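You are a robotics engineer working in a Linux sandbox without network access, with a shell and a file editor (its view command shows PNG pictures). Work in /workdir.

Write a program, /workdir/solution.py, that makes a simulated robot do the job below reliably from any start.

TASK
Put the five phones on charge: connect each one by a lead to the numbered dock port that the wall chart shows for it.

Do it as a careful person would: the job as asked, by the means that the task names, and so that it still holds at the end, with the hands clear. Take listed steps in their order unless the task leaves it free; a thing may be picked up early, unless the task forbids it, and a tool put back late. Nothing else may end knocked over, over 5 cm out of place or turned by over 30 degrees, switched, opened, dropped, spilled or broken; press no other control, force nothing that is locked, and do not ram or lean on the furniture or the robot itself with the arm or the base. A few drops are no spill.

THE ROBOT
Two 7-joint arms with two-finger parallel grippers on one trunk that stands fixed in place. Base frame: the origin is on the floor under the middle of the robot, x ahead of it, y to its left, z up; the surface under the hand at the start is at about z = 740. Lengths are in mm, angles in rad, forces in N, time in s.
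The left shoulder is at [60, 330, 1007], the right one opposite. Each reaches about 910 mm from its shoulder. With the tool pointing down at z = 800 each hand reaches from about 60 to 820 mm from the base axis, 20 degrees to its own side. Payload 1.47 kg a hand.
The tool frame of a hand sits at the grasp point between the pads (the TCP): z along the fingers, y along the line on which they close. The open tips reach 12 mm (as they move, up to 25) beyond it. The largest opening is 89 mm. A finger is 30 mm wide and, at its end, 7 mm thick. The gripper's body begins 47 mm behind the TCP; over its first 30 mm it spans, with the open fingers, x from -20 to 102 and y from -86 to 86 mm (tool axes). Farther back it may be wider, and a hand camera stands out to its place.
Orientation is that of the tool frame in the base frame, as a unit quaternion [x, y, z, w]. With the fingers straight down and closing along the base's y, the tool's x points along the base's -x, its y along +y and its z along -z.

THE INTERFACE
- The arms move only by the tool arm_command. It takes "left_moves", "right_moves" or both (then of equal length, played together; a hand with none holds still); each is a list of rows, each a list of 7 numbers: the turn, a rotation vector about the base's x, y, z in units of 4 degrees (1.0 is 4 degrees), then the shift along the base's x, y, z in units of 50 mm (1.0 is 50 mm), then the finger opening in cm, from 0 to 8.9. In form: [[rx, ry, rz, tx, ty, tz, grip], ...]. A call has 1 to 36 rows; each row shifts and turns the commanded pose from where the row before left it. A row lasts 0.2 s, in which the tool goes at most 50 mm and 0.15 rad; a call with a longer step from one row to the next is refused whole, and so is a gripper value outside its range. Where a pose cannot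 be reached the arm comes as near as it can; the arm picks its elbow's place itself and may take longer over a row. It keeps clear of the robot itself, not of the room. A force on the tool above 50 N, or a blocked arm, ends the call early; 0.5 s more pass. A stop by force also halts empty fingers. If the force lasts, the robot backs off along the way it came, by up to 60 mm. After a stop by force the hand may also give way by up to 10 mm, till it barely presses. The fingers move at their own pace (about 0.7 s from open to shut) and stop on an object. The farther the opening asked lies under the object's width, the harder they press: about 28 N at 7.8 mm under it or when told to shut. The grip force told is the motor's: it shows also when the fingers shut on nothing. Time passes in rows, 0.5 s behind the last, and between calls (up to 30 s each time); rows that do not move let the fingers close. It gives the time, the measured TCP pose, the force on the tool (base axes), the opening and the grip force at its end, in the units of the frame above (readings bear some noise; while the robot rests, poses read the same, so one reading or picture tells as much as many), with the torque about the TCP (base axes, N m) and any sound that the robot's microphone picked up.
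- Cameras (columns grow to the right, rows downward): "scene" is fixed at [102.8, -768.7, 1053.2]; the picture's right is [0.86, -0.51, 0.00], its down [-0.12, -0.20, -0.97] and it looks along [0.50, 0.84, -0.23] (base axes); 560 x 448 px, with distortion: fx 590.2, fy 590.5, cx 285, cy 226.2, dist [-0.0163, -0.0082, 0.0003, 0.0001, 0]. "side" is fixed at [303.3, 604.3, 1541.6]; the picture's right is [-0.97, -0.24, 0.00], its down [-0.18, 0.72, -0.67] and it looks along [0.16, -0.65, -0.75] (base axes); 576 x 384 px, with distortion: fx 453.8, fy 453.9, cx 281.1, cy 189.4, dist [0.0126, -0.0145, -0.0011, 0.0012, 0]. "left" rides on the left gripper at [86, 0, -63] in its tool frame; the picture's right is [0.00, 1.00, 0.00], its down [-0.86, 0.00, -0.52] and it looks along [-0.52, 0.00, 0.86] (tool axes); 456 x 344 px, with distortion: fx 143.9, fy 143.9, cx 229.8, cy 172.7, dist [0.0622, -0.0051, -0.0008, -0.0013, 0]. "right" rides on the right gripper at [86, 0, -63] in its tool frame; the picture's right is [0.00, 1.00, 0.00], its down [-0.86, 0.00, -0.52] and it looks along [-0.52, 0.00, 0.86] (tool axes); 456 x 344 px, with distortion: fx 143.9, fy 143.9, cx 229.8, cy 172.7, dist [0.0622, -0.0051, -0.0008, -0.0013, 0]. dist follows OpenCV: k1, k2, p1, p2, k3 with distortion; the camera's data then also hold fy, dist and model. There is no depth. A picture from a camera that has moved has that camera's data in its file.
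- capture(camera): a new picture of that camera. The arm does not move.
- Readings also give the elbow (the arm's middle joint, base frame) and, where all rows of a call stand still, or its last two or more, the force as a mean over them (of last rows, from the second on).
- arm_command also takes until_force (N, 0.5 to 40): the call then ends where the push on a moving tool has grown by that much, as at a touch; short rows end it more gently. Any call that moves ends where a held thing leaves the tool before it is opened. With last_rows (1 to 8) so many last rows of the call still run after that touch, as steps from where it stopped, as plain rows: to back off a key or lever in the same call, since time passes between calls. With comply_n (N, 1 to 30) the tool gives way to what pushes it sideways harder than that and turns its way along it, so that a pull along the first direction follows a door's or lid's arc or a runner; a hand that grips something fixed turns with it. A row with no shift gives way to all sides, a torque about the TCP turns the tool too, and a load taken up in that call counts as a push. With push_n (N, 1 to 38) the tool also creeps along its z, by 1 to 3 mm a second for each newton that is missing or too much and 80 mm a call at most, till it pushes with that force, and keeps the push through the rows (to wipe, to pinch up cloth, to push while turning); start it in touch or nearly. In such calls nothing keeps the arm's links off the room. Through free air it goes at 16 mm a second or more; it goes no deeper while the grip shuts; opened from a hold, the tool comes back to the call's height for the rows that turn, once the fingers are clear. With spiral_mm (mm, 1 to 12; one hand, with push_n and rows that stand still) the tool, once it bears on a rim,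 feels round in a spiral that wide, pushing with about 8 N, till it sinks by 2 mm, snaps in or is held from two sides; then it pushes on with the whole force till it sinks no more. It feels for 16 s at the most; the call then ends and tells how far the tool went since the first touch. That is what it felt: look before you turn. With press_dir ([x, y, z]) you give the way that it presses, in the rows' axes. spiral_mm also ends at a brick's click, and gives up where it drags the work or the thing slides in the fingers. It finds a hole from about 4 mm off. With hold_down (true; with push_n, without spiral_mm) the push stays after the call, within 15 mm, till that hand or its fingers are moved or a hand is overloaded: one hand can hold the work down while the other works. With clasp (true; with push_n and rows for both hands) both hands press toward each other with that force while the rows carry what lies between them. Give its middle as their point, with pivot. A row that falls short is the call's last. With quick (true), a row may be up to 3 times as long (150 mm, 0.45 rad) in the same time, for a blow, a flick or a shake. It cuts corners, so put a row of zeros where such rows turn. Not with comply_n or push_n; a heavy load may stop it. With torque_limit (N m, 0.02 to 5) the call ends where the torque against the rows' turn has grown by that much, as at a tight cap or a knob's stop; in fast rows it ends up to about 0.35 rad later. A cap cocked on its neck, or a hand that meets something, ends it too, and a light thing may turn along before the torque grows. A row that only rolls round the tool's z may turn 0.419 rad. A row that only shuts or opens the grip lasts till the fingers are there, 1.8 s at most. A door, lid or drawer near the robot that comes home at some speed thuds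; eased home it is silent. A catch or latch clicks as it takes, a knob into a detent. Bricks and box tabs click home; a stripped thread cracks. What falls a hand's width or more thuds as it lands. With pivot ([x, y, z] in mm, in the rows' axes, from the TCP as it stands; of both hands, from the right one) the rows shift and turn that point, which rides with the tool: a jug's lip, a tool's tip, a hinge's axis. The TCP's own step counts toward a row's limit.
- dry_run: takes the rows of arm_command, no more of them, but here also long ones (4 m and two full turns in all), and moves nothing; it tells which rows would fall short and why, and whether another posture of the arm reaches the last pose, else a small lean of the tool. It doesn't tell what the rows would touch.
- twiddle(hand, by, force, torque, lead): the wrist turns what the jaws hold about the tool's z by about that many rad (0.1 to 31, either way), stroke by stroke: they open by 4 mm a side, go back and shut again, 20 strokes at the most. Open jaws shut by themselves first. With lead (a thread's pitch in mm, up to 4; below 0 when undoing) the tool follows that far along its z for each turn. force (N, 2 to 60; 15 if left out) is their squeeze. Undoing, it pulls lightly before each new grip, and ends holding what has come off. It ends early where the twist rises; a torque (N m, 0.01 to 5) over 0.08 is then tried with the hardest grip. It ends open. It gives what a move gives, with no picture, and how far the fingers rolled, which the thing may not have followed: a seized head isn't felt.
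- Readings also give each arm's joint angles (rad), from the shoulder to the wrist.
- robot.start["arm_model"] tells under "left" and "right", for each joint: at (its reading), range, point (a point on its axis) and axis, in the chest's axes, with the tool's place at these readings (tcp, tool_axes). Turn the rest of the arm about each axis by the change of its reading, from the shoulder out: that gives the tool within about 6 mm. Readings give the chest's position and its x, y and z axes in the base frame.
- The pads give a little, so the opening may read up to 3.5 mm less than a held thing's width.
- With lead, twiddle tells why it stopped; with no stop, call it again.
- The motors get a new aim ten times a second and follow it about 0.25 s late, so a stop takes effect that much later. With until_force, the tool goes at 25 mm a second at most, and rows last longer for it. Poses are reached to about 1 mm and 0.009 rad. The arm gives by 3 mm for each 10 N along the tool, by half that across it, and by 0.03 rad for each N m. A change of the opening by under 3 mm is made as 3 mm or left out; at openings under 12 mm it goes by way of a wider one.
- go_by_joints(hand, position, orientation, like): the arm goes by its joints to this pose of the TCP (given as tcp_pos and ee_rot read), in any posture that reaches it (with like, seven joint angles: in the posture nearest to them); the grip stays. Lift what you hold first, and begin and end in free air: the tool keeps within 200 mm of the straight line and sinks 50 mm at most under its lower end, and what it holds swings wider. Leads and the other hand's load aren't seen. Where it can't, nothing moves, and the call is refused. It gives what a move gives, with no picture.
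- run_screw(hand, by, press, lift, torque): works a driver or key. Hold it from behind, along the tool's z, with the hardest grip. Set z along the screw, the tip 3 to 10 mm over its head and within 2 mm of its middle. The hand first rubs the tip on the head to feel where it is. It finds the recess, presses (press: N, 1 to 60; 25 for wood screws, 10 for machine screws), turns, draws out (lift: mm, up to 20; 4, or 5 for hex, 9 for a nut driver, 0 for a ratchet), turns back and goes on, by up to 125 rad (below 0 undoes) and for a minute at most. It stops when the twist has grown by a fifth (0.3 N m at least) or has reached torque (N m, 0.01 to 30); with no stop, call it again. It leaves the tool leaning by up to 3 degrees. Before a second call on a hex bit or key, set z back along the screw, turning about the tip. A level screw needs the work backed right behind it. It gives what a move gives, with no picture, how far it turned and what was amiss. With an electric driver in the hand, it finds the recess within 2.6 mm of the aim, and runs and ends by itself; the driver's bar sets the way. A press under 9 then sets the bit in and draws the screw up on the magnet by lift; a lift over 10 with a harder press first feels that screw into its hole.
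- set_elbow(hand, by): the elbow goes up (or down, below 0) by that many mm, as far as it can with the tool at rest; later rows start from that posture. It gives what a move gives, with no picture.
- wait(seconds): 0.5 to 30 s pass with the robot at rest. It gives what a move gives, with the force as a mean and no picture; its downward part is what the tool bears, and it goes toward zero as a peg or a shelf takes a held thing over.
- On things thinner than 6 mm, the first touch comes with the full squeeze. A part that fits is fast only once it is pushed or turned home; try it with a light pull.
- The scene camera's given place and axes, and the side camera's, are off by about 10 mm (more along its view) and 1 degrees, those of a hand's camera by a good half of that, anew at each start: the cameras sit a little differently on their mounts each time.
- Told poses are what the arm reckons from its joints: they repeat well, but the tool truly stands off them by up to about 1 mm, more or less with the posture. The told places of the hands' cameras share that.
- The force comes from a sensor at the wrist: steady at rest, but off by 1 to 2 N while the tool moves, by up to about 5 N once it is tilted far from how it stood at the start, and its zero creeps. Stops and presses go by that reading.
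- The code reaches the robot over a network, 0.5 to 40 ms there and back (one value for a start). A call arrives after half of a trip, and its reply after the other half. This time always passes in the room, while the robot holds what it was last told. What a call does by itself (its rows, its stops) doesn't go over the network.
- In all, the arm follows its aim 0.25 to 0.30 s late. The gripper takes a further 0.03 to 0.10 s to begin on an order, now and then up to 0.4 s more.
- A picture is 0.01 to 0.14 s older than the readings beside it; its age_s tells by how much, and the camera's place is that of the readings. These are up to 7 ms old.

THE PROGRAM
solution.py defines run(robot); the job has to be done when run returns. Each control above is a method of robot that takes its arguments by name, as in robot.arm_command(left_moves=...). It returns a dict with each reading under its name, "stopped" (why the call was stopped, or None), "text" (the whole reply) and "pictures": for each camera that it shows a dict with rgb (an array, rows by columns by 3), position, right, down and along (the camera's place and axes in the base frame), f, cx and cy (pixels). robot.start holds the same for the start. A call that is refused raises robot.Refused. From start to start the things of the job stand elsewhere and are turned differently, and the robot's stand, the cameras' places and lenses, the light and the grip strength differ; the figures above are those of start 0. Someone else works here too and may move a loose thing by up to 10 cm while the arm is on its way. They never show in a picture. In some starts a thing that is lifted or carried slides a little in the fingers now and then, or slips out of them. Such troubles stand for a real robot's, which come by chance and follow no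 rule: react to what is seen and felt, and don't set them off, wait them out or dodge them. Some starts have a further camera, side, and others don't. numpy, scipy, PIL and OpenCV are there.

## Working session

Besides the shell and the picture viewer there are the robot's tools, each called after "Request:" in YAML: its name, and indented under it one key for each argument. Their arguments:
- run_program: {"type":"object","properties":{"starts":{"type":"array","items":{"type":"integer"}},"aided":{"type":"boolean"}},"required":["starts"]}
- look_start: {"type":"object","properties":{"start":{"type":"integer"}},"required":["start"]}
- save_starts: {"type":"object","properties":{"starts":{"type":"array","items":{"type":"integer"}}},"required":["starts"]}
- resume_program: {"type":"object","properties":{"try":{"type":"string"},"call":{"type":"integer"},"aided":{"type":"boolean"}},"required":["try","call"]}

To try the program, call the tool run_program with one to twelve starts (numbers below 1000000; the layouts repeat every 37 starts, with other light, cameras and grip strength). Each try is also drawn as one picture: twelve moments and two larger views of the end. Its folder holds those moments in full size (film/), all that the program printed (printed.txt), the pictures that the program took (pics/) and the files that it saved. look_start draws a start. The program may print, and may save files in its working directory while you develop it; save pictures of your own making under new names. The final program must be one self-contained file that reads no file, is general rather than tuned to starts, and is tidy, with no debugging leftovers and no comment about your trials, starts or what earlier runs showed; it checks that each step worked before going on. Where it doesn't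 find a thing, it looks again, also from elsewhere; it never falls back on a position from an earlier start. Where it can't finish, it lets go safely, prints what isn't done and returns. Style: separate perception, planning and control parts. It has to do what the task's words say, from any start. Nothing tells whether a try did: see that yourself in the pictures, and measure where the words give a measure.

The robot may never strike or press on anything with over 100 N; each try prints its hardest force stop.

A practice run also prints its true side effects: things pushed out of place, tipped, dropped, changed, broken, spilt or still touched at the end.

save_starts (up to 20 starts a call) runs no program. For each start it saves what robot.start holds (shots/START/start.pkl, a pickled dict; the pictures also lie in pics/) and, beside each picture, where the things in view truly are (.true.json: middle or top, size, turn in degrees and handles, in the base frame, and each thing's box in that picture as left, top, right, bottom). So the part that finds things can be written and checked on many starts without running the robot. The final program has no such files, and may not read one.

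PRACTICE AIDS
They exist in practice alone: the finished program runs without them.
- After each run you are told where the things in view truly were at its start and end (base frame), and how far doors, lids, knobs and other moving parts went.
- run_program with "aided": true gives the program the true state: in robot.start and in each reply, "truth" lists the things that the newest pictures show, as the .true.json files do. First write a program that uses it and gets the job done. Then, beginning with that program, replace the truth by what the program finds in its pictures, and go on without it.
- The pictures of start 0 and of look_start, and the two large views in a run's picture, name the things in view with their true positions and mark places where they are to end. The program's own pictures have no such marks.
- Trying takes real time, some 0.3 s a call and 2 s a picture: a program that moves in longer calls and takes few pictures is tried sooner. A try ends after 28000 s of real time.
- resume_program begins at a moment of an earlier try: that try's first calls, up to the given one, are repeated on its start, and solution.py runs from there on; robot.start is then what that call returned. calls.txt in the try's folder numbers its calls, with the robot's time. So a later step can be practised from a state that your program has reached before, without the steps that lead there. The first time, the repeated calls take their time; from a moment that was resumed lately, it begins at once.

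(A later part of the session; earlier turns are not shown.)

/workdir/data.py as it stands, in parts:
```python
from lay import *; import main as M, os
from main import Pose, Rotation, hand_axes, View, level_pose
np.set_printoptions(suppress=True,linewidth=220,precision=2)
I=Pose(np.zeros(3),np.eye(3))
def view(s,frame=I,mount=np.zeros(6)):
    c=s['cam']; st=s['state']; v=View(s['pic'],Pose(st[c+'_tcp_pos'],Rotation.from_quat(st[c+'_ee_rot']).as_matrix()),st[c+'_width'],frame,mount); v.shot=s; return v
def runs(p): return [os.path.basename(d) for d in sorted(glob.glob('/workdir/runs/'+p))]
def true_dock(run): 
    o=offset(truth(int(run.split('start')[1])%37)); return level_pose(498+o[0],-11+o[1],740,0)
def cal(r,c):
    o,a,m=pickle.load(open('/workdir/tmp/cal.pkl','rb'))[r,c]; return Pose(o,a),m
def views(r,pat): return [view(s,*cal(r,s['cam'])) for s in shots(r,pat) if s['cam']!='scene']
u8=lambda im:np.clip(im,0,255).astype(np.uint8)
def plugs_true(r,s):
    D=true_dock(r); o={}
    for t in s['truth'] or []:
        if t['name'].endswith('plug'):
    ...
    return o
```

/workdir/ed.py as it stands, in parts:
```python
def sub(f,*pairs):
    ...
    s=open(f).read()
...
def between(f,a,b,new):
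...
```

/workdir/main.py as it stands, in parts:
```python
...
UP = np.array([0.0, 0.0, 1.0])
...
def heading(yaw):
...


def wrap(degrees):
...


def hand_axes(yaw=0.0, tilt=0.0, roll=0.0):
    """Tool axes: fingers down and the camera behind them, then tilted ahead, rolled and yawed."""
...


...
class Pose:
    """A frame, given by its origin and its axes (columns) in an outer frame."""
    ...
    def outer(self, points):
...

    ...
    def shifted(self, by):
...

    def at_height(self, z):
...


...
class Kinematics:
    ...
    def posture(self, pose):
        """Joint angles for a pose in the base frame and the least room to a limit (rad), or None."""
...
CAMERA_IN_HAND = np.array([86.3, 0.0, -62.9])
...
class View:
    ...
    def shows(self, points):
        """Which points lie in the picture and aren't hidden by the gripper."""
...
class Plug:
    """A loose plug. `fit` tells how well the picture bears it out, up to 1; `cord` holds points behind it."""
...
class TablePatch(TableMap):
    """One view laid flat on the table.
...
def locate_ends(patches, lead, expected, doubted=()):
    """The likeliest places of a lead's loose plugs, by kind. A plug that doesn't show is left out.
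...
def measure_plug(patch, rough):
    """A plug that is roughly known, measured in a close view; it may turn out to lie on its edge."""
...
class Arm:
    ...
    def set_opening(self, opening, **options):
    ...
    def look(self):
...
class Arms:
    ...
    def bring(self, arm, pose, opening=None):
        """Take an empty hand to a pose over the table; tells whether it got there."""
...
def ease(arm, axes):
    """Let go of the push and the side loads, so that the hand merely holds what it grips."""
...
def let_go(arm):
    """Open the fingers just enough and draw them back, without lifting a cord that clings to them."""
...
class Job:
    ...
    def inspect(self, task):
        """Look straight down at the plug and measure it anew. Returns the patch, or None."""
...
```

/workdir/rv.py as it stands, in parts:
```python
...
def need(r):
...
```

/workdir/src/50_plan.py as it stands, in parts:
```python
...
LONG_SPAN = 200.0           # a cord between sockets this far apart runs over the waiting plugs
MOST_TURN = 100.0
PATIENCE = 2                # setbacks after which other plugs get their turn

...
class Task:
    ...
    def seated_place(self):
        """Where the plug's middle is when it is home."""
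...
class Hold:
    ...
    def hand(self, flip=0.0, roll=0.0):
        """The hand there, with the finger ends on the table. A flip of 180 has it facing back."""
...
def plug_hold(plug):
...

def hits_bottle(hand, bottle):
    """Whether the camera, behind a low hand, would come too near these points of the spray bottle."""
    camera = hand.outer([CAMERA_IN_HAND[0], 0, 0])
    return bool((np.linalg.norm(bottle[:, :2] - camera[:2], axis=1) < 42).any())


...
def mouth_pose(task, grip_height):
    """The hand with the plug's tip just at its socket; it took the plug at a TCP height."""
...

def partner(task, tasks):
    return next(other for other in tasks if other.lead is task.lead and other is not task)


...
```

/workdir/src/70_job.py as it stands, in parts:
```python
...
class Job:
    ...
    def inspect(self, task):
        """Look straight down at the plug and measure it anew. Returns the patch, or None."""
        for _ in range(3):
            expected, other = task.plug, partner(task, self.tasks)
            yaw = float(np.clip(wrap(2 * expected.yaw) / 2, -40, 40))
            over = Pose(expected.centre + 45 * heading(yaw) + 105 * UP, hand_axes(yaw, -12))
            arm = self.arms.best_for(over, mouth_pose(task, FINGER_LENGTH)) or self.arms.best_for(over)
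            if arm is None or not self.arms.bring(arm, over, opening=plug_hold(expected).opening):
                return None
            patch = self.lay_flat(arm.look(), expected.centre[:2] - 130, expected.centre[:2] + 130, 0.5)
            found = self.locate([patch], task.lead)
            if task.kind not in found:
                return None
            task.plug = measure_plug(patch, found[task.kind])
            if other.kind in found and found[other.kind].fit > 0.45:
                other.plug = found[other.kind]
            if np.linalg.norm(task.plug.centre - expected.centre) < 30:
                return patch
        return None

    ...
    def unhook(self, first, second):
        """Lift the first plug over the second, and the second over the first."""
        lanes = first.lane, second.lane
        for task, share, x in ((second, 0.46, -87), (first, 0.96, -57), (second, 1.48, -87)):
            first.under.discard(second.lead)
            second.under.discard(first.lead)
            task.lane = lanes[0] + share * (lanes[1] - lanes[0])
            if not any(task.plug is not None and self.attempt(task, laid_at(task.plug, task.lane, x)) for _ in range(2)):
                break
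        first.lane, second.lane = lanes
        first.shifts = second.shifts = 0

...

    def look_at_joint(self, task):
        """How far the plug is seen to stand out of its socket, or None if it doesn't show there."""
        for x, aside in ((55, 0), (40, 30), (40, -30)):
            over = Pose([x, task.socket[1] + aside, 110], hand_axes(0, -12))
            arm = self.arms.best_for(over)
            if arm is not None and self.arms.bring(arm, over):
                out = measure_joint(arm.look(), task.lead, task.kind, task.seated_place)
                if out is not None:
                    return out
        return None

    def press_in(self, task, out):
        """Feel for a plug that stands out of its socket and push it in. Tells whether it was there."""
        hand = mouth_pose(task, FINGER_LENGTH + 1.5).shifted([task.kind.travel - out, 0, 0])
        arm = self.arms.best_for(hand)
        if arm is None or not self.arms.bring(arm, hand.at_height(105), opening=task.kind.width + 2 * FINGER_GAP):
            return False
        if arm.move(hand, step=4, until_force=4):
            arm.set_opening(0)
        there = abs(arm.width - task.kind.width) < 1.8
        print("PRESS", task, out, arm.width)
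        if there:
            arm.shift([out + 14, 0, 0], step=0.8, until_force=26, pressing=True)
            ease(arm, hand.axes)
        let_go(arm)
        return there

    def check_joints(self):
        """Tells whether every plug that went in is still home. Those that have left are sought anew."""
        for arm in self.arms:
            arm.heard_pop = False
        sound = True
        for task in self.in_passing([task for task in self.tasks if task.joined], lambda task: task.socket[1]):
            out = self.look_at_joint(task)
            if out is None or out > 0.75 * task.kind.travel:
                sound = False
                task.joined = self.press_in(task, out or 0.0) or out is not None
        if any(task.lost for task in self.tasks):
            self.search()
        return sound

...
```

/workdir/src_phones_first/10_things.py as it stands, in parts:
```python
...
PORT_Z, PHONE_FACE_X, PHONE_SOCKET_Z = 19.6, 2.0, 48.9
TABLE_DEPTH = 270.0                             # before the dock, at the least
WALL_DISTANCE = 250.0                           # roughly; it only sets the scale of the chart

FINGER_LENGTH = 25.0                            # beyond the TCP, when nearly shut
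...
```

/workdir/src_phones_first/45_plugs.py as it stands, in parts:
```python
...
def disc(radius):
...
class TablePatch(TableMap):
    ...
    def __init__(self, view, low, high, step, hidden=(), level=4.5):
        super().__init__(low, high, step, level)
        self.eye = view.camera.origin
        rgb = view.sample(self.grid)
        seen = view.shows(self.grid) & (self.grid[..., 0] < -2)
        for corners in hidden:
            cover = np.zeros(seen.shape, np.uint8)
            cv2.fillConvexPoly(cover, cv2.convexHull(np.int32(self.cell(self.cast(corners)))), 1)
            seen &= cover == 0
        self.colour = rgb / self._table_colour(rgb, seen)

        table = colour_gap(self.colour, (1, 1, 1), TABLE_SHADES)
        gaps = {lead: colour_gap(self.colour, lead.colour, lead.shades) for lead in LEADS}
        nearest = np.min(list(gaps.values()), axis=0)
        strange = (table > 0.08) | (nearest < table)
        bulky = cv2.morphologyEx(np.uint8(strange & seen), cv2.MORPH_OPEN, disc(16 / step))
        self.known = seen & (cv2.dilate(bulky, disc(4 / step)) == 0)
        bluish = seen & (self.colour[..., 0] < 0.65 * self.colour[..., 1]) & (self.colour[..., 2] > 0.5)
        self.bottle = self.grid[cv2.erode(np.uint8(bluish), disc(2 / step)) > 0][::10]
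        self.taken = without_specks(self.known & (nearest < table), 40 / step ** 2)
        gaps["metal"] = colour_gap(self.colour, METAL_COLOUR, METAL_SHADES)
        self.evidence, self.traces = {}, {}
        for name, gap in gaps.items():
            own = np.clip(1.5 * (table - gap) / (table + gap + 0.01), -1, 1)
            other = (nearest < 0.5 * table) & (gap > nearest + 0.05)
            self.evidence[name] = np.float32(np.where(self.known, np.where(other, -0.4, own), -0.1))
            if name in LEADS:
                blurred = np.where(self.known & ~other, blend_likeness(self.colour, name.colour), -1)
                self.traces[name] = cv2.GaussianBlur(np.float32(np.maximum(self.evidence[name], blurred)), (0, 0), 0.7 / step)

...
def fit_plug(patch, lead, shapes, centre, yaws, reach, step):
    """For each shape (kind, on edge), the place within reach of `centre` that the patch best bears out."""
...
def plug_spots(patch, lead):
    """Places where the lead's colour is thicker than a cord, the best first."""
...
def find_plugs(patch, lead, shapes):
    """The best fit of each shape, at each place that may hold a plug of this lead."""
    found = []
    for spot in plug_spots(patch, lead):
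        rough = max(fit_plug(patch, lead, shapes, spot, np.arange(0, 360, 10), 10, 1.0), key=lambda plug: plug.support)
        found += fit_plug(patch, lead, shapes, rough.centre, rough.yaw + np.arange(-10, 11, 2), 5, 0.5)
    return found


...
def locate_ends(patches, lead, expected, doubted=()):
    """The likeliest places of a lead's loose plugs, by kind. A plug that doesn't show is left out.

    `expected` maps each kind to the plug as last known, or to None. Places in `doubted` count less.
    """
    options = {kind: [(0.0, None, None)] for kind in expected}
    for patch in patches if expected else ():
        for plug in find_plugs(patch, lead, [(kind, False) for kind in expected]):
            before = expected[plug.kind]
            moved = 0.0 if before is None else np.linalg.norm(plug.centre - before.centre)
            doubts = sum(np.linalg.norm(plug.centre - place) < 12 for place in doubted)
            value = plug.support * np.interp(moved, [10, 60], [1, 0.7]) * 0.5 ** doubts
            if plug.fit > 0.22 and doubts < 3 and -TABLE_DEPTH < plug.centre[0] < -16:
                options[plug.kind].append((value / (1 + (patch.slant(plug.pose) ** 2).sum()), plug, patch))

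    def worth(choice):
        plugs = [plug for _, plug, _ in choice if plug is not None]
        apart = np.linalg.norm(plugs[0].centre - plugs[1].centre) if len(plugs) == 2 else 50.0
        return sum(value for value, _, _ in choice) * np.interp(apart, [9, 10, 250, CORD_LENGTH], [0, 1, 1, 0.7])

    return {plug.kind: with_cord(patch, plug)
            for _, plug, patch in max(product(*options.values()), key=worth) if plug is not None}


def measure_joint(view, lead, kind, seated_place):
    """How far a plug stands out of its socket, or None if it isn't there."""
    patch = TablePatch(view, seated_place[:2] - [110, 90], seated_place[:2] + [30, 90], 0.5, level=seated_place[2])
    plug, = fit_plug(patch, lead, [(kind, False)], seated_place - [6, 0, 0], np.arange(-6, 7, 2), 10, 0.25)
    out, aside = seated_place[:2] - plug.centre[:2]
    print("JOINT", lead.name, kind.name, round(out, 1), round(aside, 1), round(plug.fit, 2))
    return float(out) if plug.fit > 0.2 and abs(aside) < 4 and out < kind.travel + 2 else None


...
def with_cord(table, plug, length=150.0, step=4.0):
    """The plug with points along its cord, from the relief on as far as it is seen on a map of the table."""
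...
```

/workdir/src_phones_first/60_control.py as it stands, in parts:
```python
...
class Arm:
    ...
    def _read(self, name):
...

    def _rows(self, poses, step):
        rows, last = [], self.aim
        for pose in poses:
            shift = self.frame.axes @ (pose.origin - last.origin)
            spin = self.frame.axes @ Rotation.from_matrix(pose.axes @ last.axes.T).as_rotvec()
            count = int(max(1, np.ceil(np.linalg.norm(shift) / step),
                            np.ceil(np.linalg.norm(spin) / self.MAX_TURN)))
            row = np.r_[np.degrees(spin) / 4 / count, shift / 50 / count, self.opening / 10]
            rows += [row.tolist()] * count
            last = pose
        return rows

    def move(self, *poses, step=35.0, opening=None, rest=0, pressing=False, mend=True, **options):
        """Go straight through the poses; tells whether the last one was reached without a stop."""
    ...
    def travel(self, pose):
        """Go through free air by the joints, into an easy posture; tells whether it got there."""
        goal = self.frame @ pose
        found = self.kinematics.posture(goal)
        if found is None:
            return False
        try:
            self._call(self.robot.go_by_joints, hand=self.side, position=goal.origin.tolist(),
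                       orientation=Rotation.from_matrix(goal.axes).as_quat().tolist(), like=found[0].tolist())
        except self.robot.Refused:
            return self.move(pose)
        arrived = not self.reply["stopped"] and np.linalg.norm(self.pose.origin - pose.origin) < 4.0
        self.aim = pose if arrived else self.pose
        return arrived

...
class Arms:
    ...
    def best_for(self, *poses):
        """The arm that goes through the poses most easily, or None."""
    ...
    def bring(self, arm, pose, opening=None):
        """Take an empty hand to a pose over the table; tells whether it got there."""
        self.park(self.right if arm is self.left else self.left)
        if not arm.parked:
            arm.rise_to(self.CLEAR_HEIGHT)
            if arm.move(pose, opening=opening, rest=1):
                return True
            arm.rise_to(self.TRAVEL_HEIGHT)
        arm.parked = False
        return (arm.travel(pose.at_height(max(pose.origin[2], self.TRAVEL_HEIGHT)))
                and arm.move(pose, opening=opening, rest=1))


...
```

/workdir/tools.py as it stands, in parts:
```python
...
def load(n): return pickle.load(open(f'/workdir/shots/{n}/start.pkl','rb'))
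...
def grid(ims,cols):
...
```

```bash
cd /workdir && cat > e1.py <<'EOF'
from ed import *
sub('10_things.py','''TABLE_DEPTH = 270.0                             # before the dock, at the least
''','''TABLE_DEPTH = 270.0                             # before the dock, at the least
CADDY_Y = 372.0                                 # the cleaning things stand to the left of this
''')
sub('45_plugs.py',
'''        seen = view.shows(self.grid) & (self.grid[..., 0] < -2)
''','''        seen = view.shows(self.grid) & (self.grid[..., 0] < -2) & (self.grid[..., 1] < CADDY_Y)
''',
'''        self.known = seen & (cv2.dilate(bulky, disc(4 / step)) == 0)
        bluish = seen & (self.colour[..., 0] < 0.65 * self.colour[..., 1]) & (self.colour[..., 2] > 0.5)
        self.bottle = self.grid[cv2.erode(np.uint8(bluish), disc(2 / step)) > 0][::10]
''','''        bluish = seen & (self.colour[..., 0] < 0.65 * self.colour[..., 1]) & (self.colour[..., 2] > 0.5)
        bottle = cv2.erode(np.uint8(bluish), disc(2 / step))
        self.bottle = self.grid[bottle > 0][::10]
        self.known = seen & (cv2.dilate(bulky | cv2.dilate(bottle, disc(12 / step)), disc(4 / step)) == 0)
''',
'''    """The best fit of each shape, at each place that may hold a plug of this lead."""
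    found = []
    for spot in plug_spots(patch, lead):
        rough = max(fit_plug(patch, lead, shapes, spot, np.arange(0, 360, 10), 10, 1.0), key=lambda plug: plug.support)
        found += fit_plug(patch, lead, shapes, rough.centre, rough.yaw + np.arange(-10, 11, 2), 5, 0.5)
    return found
''','''    """The best fit of each shape, facing either way, at each place that may hold a plug of this lead.

    The first stretch of cord behind a plug counts towards its support.
    """
    found = []
    for spot in plug_spots(patch, lead):
        rough = max(fit_plug(patch, lead, shapes, spot, np.arange(0, 360, 10), 10, 1.0), key=lambda plug: plug.support)
        for yaw in (rough.yaw, rough.yaw + 180):
            found += fit_plug(patch, lead, shapes, rough.centre, yaw + np.arange(-10, 11, 2), 5, 0.5)
    return [replace(plug, support=plug.support + 10 * len(with_cord(patch, plug, 32).cord))
            for plug in found if plug.fit > 0.22]
''',
'''            if plug.fit > 0.22 and doubts < 3 and''','''            if doubts < 3 and''')
sub('50_plan.py',
'''def hits_bottle(hand, bottle):
    """Whether the camera, behind a low hand, would come too near these points of the spray bottle."""
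    camera = hand.outer([CAMERA_IN_HAND[0], 0, 0])
    return bool((np.linalg.norm(bottle[:, :2] - camera[:2], axis=1) < 42).any())
''','''def hits_bottle(hand, bottle, behind=CAMERA_IN_HAND[0]):
    """Whether a low hand, from its fingers back to its camera, comes too near these points of the spray bottle."""
    parts = hand.outer(np.linspace([0, 0, 0], [behind, 0, 0], 4))
    return bool((np.linalg.norm(bottle[:, None, :2] - parts[:, :2], axis=-1) < 42).any())
''')
sub('60_control.py',
'''    def _rows(self, poses, step):''','''    def strain(self, pose):
        """How far each joint is from its place in the easy posture for a pose (rad)."""
        found = self.kinematics.posture(self.frame @ pose)
        return np.full(7, np.inf) if found is None else np.abs(found[0] - self._read("joint angles"))

    def _rows(self, poses, step):''',
'''            return self.move(pose)
''','''            return self.strain(pose)[6] < 2.0 and self.move(pose)
''',
'''            if arm.move(pose, opening=opening, rest=1):
''','''            if arm.strain(pose).max() < 1.3 and arm.move(pose, opening=opening, rest=1):
''')
sub('70_job.py',
'''            arm = self.arms.best_for(over, mouth_pose(task, FINGER_LENGTH)) or''','''            if hits_bottle(over, self.bottle, behind=0):
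                over = over.shifted(60 * UP)
            arm = self.arms.best_for(over, mouth_pose(task, FINGER_LENGTH)) or''',
'''        for task, share, x in ((second, 0.46, -87), (first, 0.96, -57), (second, 1.48, -87)):
''','''        for task, share, x in ((first, -0.3, -55), (second, 0.2, -110), (first, 0.75, -55), (second, 1.3, -110)):
''')
EOF
python e1.py && python mk.py && cat t_plug.py | head -40; cat t_joint.py
```

```text
from data import *
import time,sys
from collections import defaultdict
E=defaultdict(list); ims=[]
for r in runs(sys.argv[1]):
    for v in views(r,'*survey'):
        t=time.time(); y=v.camera.origin[1]; P=M.TablePatch(v,(-280,y-140),(0,y+140),.8); T=plugs_true(r,v.shot)
        im=u8(P.colour*128); im[~P.known]//=2
        for lead in M.LEADS:
            sh=[(k,e) for k in (M.WIDE,lead.phone_plug) for e in (False,True) if not(e and k is M.ROUND)]
            for fits in M.find_plugs(P,lead,sh):
                p=max(fits,key=lambda p:p.support)
                if abs(p.centre[1]-y)>100: continue
                k=min(T,key=lambda k:np.linalg.norm(T[k][0][:2]-p.centre[:2])); d=p.pose.inner(T[k][0])[:2]; dy=(p.yaw-T[k][1]+90)%180-90
                ok=k==(lead.name,p.kind.name) and not p.on_edge and np.linalg.norm(d)<5 and abs(p.yaw)<90
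                if ok: E[k].append([*d,dy,p.fit,p.support,p.support-sorted(q.support for q in fits)[-2]])
                elif p.fit>.15: print(r,lead.name,p.kind.name,p.on_edge,p.centre[:2],round(p.yaw),round(p.fit,2),round(p.support),'near',k,d)
                if p.fit>.15:
                  for m,a,b,h in M.plug_boxes(p.kind,p.on_edge,(0,0)): cv2.polylines(im,[np.int32(P.cell(p.pose.outer([[a,h,0],[b,h,0],[b,-h,0],[a,-h,0]]))*16)],True,(0,255,0) if ok else (255,0,0),1,shift=4)
        ims.append(im[::-1,::-1])
print(time.time()-t)
for k,a in sorted(E.items()): a=np.array(a); print(k,len(a),'mean',a.mean(0),'sd',a.std(0)[:3],'min',a.min(0)[3:])
save('a',grid(ims[:20],4))
from rv import *
r=runs(sys.argv[1])[-1]; need(r); ims=[]
bays=[M.Bay(None,0,w) for w in (9,9.2,9.7,8.7,4.1)]
for v in views(r,'*look_at_joint')[int(sys.argv[2]):int(sys.argv[3])]:
    y=v.hand.origin[1]; T=plugs_true(r,v.shot)
    k=min((k for k in T if T[k][0][0]>-30),key=lambda k:abs(T[k][0][1]-y)); lead=[l for l in M.LEADS if l.name==k[0]][0]; kind=M.WIDE if k[1]=='wide' else lead.phone_plug
    sy=round(y/52)*52.; sock=np.array([0,sy,M.PORT_Z]) if kind is M.WIDE else np.array([2,sy,M.PHONE_SOCKET_Z]); sp=M.Task(lead,kind,sock,'').seated_place
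    print(sp,T[k][0],end=' '); M.measure_joint(v,lead,kind,sp)
    P=M.TablePatch(v,sp[:2]-[110,90],sp[:2]+[30,90],.5,level=sp[2]); sl=np.s_[130:,130:230]
    im=u8(P.colour*128); ev=u8(np.dstack([P.evidence[lead]*120+128]*3))
    for a in (im,ev): 
        c=P.cell(sp+[kind.rear,0,0]); a[int(c[1]),int(c[0])-40:int(c[0])-25]=(0,255,0)
    ims.append(np.vstack([im[sl][::-1,::-1],ev[sl][::-1,::-1]]))
save('a',grid(ims,10))
```

```bash
cd /workdir && cat > t_reg.py <<'EOF'
from rv import *
import time
L={l.name:l for l in M.LEADS}; K={k.name:k for k in (M.WIDE,M.SLIM,M.ROUND)}
n=bad=0; t0=time.time()
for r in [x for p in sys.argv[1:] for x in runs(p)]:
    need(r)
    for f,v in zip(sorted(glob.glob(f'/workdir/runs/{r}/shot_*inspect.pkl')),views(r,'*inspect')):
        T={k:t for k,t in plugs_true(r,v.shot).items() if t[0][0]<-25}
        c=v.hand.origin[:2]-45*M.heading(np.degrees(np.arctan2(-v.hand.axes[1,0],-v.hand.axes[0,0])))[:2]
        if not T: continue
        k=min(T,key=lambda k:np.linalg.norm(T[k][0][:2]-c))
        if np.linalg.norm(T[k][0][:2]-c)>50: continue
        lead=L[k[0]]; P=M.TablePatch(v,c-130,c+130,.5)
        exp={K[q[1]]:M.Plug(lead,K[q[1]],T[q][0]*[1,1,0],T[q][1]) for q in T if q[0]==k[0]}
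        found=M.locate_ends([P],lead,exp); n+=1
        p=found.get(K[k[1]]); p=p and M.measure_plug(P,p)
        if p is None or np.linalg.norm(p.centre[:2]-T[k][0][:2])>3.5 or abs(M.wrap(p.yaw-T[k][1]))>6:
            bad+=1; print(r,os.path.basename(f)[5:8],k,T[k][0],round(T[k][1]),T[k][2:],'->',p and (p.centre[:2],round(p.yaw),p.on_edge,round(p.fit,2)))
print(n,bad,time.time()-t0)
EOF
python t_reg.py '023_start10' '024_start11[678]' '022_start2' '022_start101' 2>&1 | cut -c1-220
```

```text
023_start10 100 ('white', 'slim') [-96. 222.   7.] -103 (84, [738.0, 755.0]) -> (array([-107.63,  193.75]), 86, False, 0.5)
023_start10 105 ('white', 'slim') [-149.  195.    6.] -168 (90, [739.0, 754.0]) -> (array([-149.44,  193.9 ]), 12, False, 0.8)
023_start10 106 ('white', 'slim') [-97. 228.   6.] -172 (90, [740.0, 753.0]) -> (array([-97.5 , 226.48]), 6, True, 0.8)
023_start10 107 ('white', 'slim') [-97. 228.   6.] -172 (90, [740.0, 753.0]) -> (array([-96.47, 227.44]), 7, True, 0.93)
023_start10 112 ('white', 'slim') [-97. 228.   6.] -172 (90, [740.0, 753.0]) -> (array([-96.84, 227.62]), 7, True, 0.93)
024_start116 190 ('purple', 'slim') [-73.  52.   4.] 4 (93, [740.0, 749.0]) -> None
024_start116 195 ('purple', 'slim') [-72.  52.   4.] 5 (90, [740.0, 748.0]) -> None
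024_start116 200 ('purple', 'slim') [-72.  52.   4.] 6 (90, [740.0, 748.0]) -> None
024_start116 210 ('black', 'slim') [-102.  147.    4.] 7 (90, [740.0, 748.0]) -> None
024_start116 220 ('black', 'slim') [-100.  147.    4.] 8 (90, [740.0, 748.0]) -> None
024_start116 230 ('black', 'slim') [-97. 147.   4.] 8 (90, [740.0, 748.0]) -> None
022_start101 118 ('purple', 'wide') [-51.  60.   9.] 152 (84, [739.0, 759.0]) -> (array([-49.37,  59.58]), 62, True, 0.75)
209 12 138.44060468673706
```

```bash
cd /workdir && cat > t_skew.py <<'EOF'
from rv import *
E=[]
for r in [x for p in sys.argv[1:] for x in runs(p)]:
    need(r)
    for v in views(r,'*look_at_joint'):
        y=v.hand.origin[1]; T=plugs_true(r,v.shot); T={k:t for k,t in T.items() if t[0][0]>-25}
        if not T: continue
        k=min(T,key=lambda k:abs(T[k][0][1]-y)); lead=[l for l in M.LEADS if l.name==k[0]][0]; kind=M.WIDE if k[1]=='wide' else lead.phone_plug
        sy=round(y/52)*52.; sock=np.array([0,sy,M.PORT_Z]) if kind is M.WIDE else np.array([2,sy,M.PHONE_SOCKET_Z]); sp=sock+[kind.travel-kind.tip,0,0]
        P=M.TablePatch(v,sp[:2]-[110,90],sp[:2]+[30,90],.5,level=sp[2])
        p,=M.fit_plug(P,lead,[(kind,False)],sp-[6,0,0],np.arange(-12,13,2),10,.25)
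        E.append((T[k][1],p.yaw,*(T[k][0]-sp)[:2],*(p.centre-sp)[:2]))
        if abs(T[k][1])>2.5 or abs(p.yaw)>3: print(r[4:],k,np.array(E[-1]),T[k][2])
E=np.array(E); print(len(E),np.std(E[:,1]-E[:,0]),np.mean(E[:,4:]-E[:,2:4],0),np.std(E[:,4:]-E[:,2:4],0))
EOF
python t_skew.py '024_start11[245789]' '024_start12*' '023_start[02]' '023_start101' 2>&1 | cut -c1-220
```

```text
start114 ('grey', 'wide') [ 3.    4.    0.   -1.   -0.66 -1.13] 90
start114 ('pink', 'slim') [ 3.    2.   -0.5  -1.   -1.74 -0.35] 93
start117 ('pink', 'wide') [-3.   -2.   -1.    1.   -1.24  0.33] 91
start118 ('black', 'slim') [ 3.    4.   -0.5  -1.    0.57 -0.79] 92
start119 ('black', 'slim') [ 8.    8.   -0.5  -2.    0.11 -2.17] 92
start122 ('white', 'slim') [ 3.    4.   -0.5  -1.   -1.96 -0.47] 92
start123 ('black', 'slim') [ 3.    2.   -0.5  -1.    0.05 -1.29] 92
start124 ('black', 'slim') [ 3.    4.   -0.5  -1.    0.3  -0.56] 92
start101 ('black', 'slim') [ 3.    4.   -0.5  -1.    0.82 -0.78] 92
140 0.6535226367423655 [-0.78 -0.05] [0.81 0.45]
```

```bash
cd /workdir && cat dev/exp.py; grep -n -B1 -A1 "look_at_joint" runs/024_start119/log.txt | cut -c1-150 | tail -12; grep -E "^cal" runs/024_start119/log.txt; tail -4 runs/024_start119/calls.txt; python - <<'EOF'
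import pickle,numpy as np
np.set_printoptions(precision=5,suppress=True)
p=pickle.load(open('/workdir/tmp/cal.pkl','rb'))
for c in('left','right'): print([a.round(5).tolist() for a in p['024_start119',c]])
EOF
```

```text
import pickle
RUN='017_start34'
def setup(robot, run):
    job=Job(robot); C=pickle.load(open('/workdir/tmp/cal.pkl','rb'))
    for arm in job.arms:
        o,a,m=C[run,arm.side]; arm.work_in(Pose(o,a)); arm.mount=m
    return job
def tp(arm,name):
    arm.look(); t=arm.robot.truth[name]; return arm.frame.inner(t['centre']),float(wrap(t['yaw']+90)),t['tilt'],t['foot_top_z']
def dev_run(robot):
    job=setup(robot,RUN); arm=job.arms.left; job.arms.right.parked=True
    L={l.name:l for l in LEADS}
    for lead,kind,h,op in (('purple',SLIM,4.0,0),('purple',SLIM,6.0,0),('black',SLIM,4.0,0),('purple',WIDE,4.0,0),('black',SLIM,4.0,10.5)):
        name=f'{kind.name} {lead} plug'
        c,yaw,tilt,zz=tp(arm,name); print('BEFORE',name,h,c,yaw,tilt,zz)
        hold=plug_hold(Plug(L[lead],kind,c*[1,1,0],yaw))
        if h==4.0 and lead=='purple' and kind is SLIM:
            for side in (90,-90):
                job.arms.bring(arm,Pose(c*[1,1,0]+45*heading(40)+105*UP+110*heading(yaw+side),hand_axes(40,-12))); arm.look()
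        job.arms.bring(arm,hold.hand().at_height(100),opening=hold.opening)
        rest=touch_down(arm,FINGER_LENGTH,3.0); z0=arm.pose.origin[2]
        arm.move(arm.aim.at_height(z0+0.7+h),rest=1); arm.set_opening(op)
        r=tp(arm,name); print('SHUT',rest,arm.width,arm.pose.inner(r[0]),r[1:])
        for k in range(7):
            arm.shift(-2.5*UP,step=1.5,rest=2,pressing=True)
            print('  P',round(arm.pose.origin[2]-z0,1),arm.force,arm.reply['left_wrist_torque'],arm.width)
            if arm.force[2]>38: break
        ease(arm,hold.hand().axes)
        arm.shift(15*UP,step=5,rest=1)
        r=tp(arm,name); print('LEVELLED',arm.width,arm.pose.inner(r[0]),r[1:])
        touch_down(arm,FINGER_LENGTH,2.5); arm.opening=0; let_go(arm)
766-   #613 arm r t1108 [600.8, -12.0, 849.5] [0.0, 11.9, 0.0] F [-0.2, 0.2, -0.1] w 22.1 q -2.3 
767:   #614 shot 98 right look_at_joint
768-JOINT pink slim 0.8 -0.2 0.69
769-   #615 arm r t1109 [601.2, -63.6, 849.5] [-0.1, 11.9, -0.0] F [-0.3, 0.0, -0.4] w 22.1 q -2.4 
770:   #616 shot 99 right look_at_joint
771-JOINT black wide 0.2 -1.0 0.65
772-   #617 arm r t1110 [601.9, -116.1, 849.3] [-0.1, 11.9, 0.1] F [-0.2, 0.1, -0.2] w 22.1 q -2.4 
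773:   #618 shot 100 right look_at_joint
774-JOINT grey round 0.0 0.0 0.54
775-   #619 arm r t1112 [601.8, -168.1, 849.8] [-0.1, 11.9, 0.1] F [-0.1, 0.0, -0.1] w 22.1 q -2.5 
776:   #620 shot 101 right look_at_joint
777-JOINT pink wide 1.2 -0.8 0.79
cal [547.2  39.3 740.1] [-11.6   1.5   6.8   0.3  -0.   -0.6] 0.1786128543317223
cal [546.3  39.7 739.6] [-3.9 -1.7  3.3  0.1  0.1 -0.2] 0.19001331925391207
619 1111.8 s arm_command
620 1111.8 s capture
621 1113.2 s arm_command
622 1116.1 s go_by_joints
[[547.25082, 39.31487, 740.06313], [[0.99999, -0.00334, 0.0], [0.00334, 0.99999, 0.0], [0.0, 0.0, 1.0]], [-11.61131, 1.46075, 6.82681, 0.26782, -0.0284, -0.61673]]
[[546.30767, 39.66064, 739.58275], [[1.0, -0.00116, 0.0], [0.00116, 1.0, 0.0], [0.0, 0.0, 1.0]], [-3.94236, -1.7137, 3.34305, 0.12336, 0.14291, -0.19995]]
```

```bash
cd /workdir && cat > e1.py <<'EOF'
from ed import *
sub('45_plugs.py',
'''    """How far a plug stands out of its socket, or None if it isn't there."""''','''    """The plug as it sits at its socket, or None if it isn't there."""''',
'np.arange(-6, 7, 2), 10, 0.25)','np.arange(-12, 13, 2), 10, 0.25)',
'round(aside, 1), round(plug.fit, 2))','round(aside, 1), plug.yaw, round(plug.fit, 2))',
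'return float(out) if plug.fit > 0.2 and abs(aside) < 4 and','return plug if plug.fit > 0.2 and abs(aside) < 5 and')
sub('50_plan.py','''MOST_TURN = 100.0
''','''MOST_TURN = 100.0           # of a held plug, at one go
MOST_SKEW = 5.0             # of a plug in its socket
''',
'''def partner(task, tasks):''','''def sits_well(task, seen):
    """Whether a plug that is seen at its socket is straight and all the way in."""
    return task.seated_place[0] - seen.centre[0] < 0.75 * task.kind.travel and abs(seen.yaw) < MOST_SKEW


def partner(task, tasks):''')
between('70_job.py','    def look_at_joint(','    def check_joints(','''    def look_at_joint(self, task):
        """The plug as it is seen at its socket, or None if it doesn't show there."""
        for x, aside in ((55, 0), (40, 30), (40, -30)):
            over = Pose([x, task.socket[1] + aside, 110], hand_axes(0, -12))
            arm = self.arms.best_for(over)
            if arm is not None and self.arms.bring(arm, over):
                seen = measure_joint(arm.look(), task.lead, task.kind, task.seated_place)
                if seen is not None:
                    return seen
        return None

    def press_in(self, task, seen):
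        """Feel for a plug at its socket, set it straight and push it in. Tells whether it was there."""
        mouth = mouth_pose(task, FINGER_LENGTH + 1.5)
        hold = plug_hold(seen or Plug(task.lead, task.kind, task.seated_place, 0.0))
        hand = hold.hand().at_height(mouth.origin[2])
        arm = self.arms.best_for(hand)
        if arm is None or not self.arms.bring(arm, hand.at_height(105), opening=hold.opening):
            return False
        if arm.move(hand, step=4, until_force=4):
            arm.set_opening(0)
        there = abs(arm.width - task.kind.width) < 1.8
        print("PRESS", task, arm.width)
        if there:
            arm.move(Pose([hand.origin[0], *mouth.origin[1:]], mouth.axes), step=1, until_force=20, pressing=True)
            arm.move(mouth.shifted([task.kind.travel + 14, 0, 0]), step=0.8, until_force=26, pressing=True)
            ease(arm, mouth.axes)
        let_go(arm)
        return there

''')
sub('70_job.py','''            out = self.look_at_joint(task)
            if out is None or out > 0.75 * task.kind.travel:
                sound = False
                task.joined = self.press_in(task, out or 0.0) or out is not None
''','''            seen = self.look_at_joint(task)
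            if seen is None or not sits_well(task, seen):
                sound = False
                task.joined = self.press_in(task, seen) or seen is not None
''')
EOF
python e1.py && echo "
MOST_SKEW = 3.0" > dev/skew.py && python mk.py dbg skew wrap && python -c "import solution"
```

```text
(no output)
```

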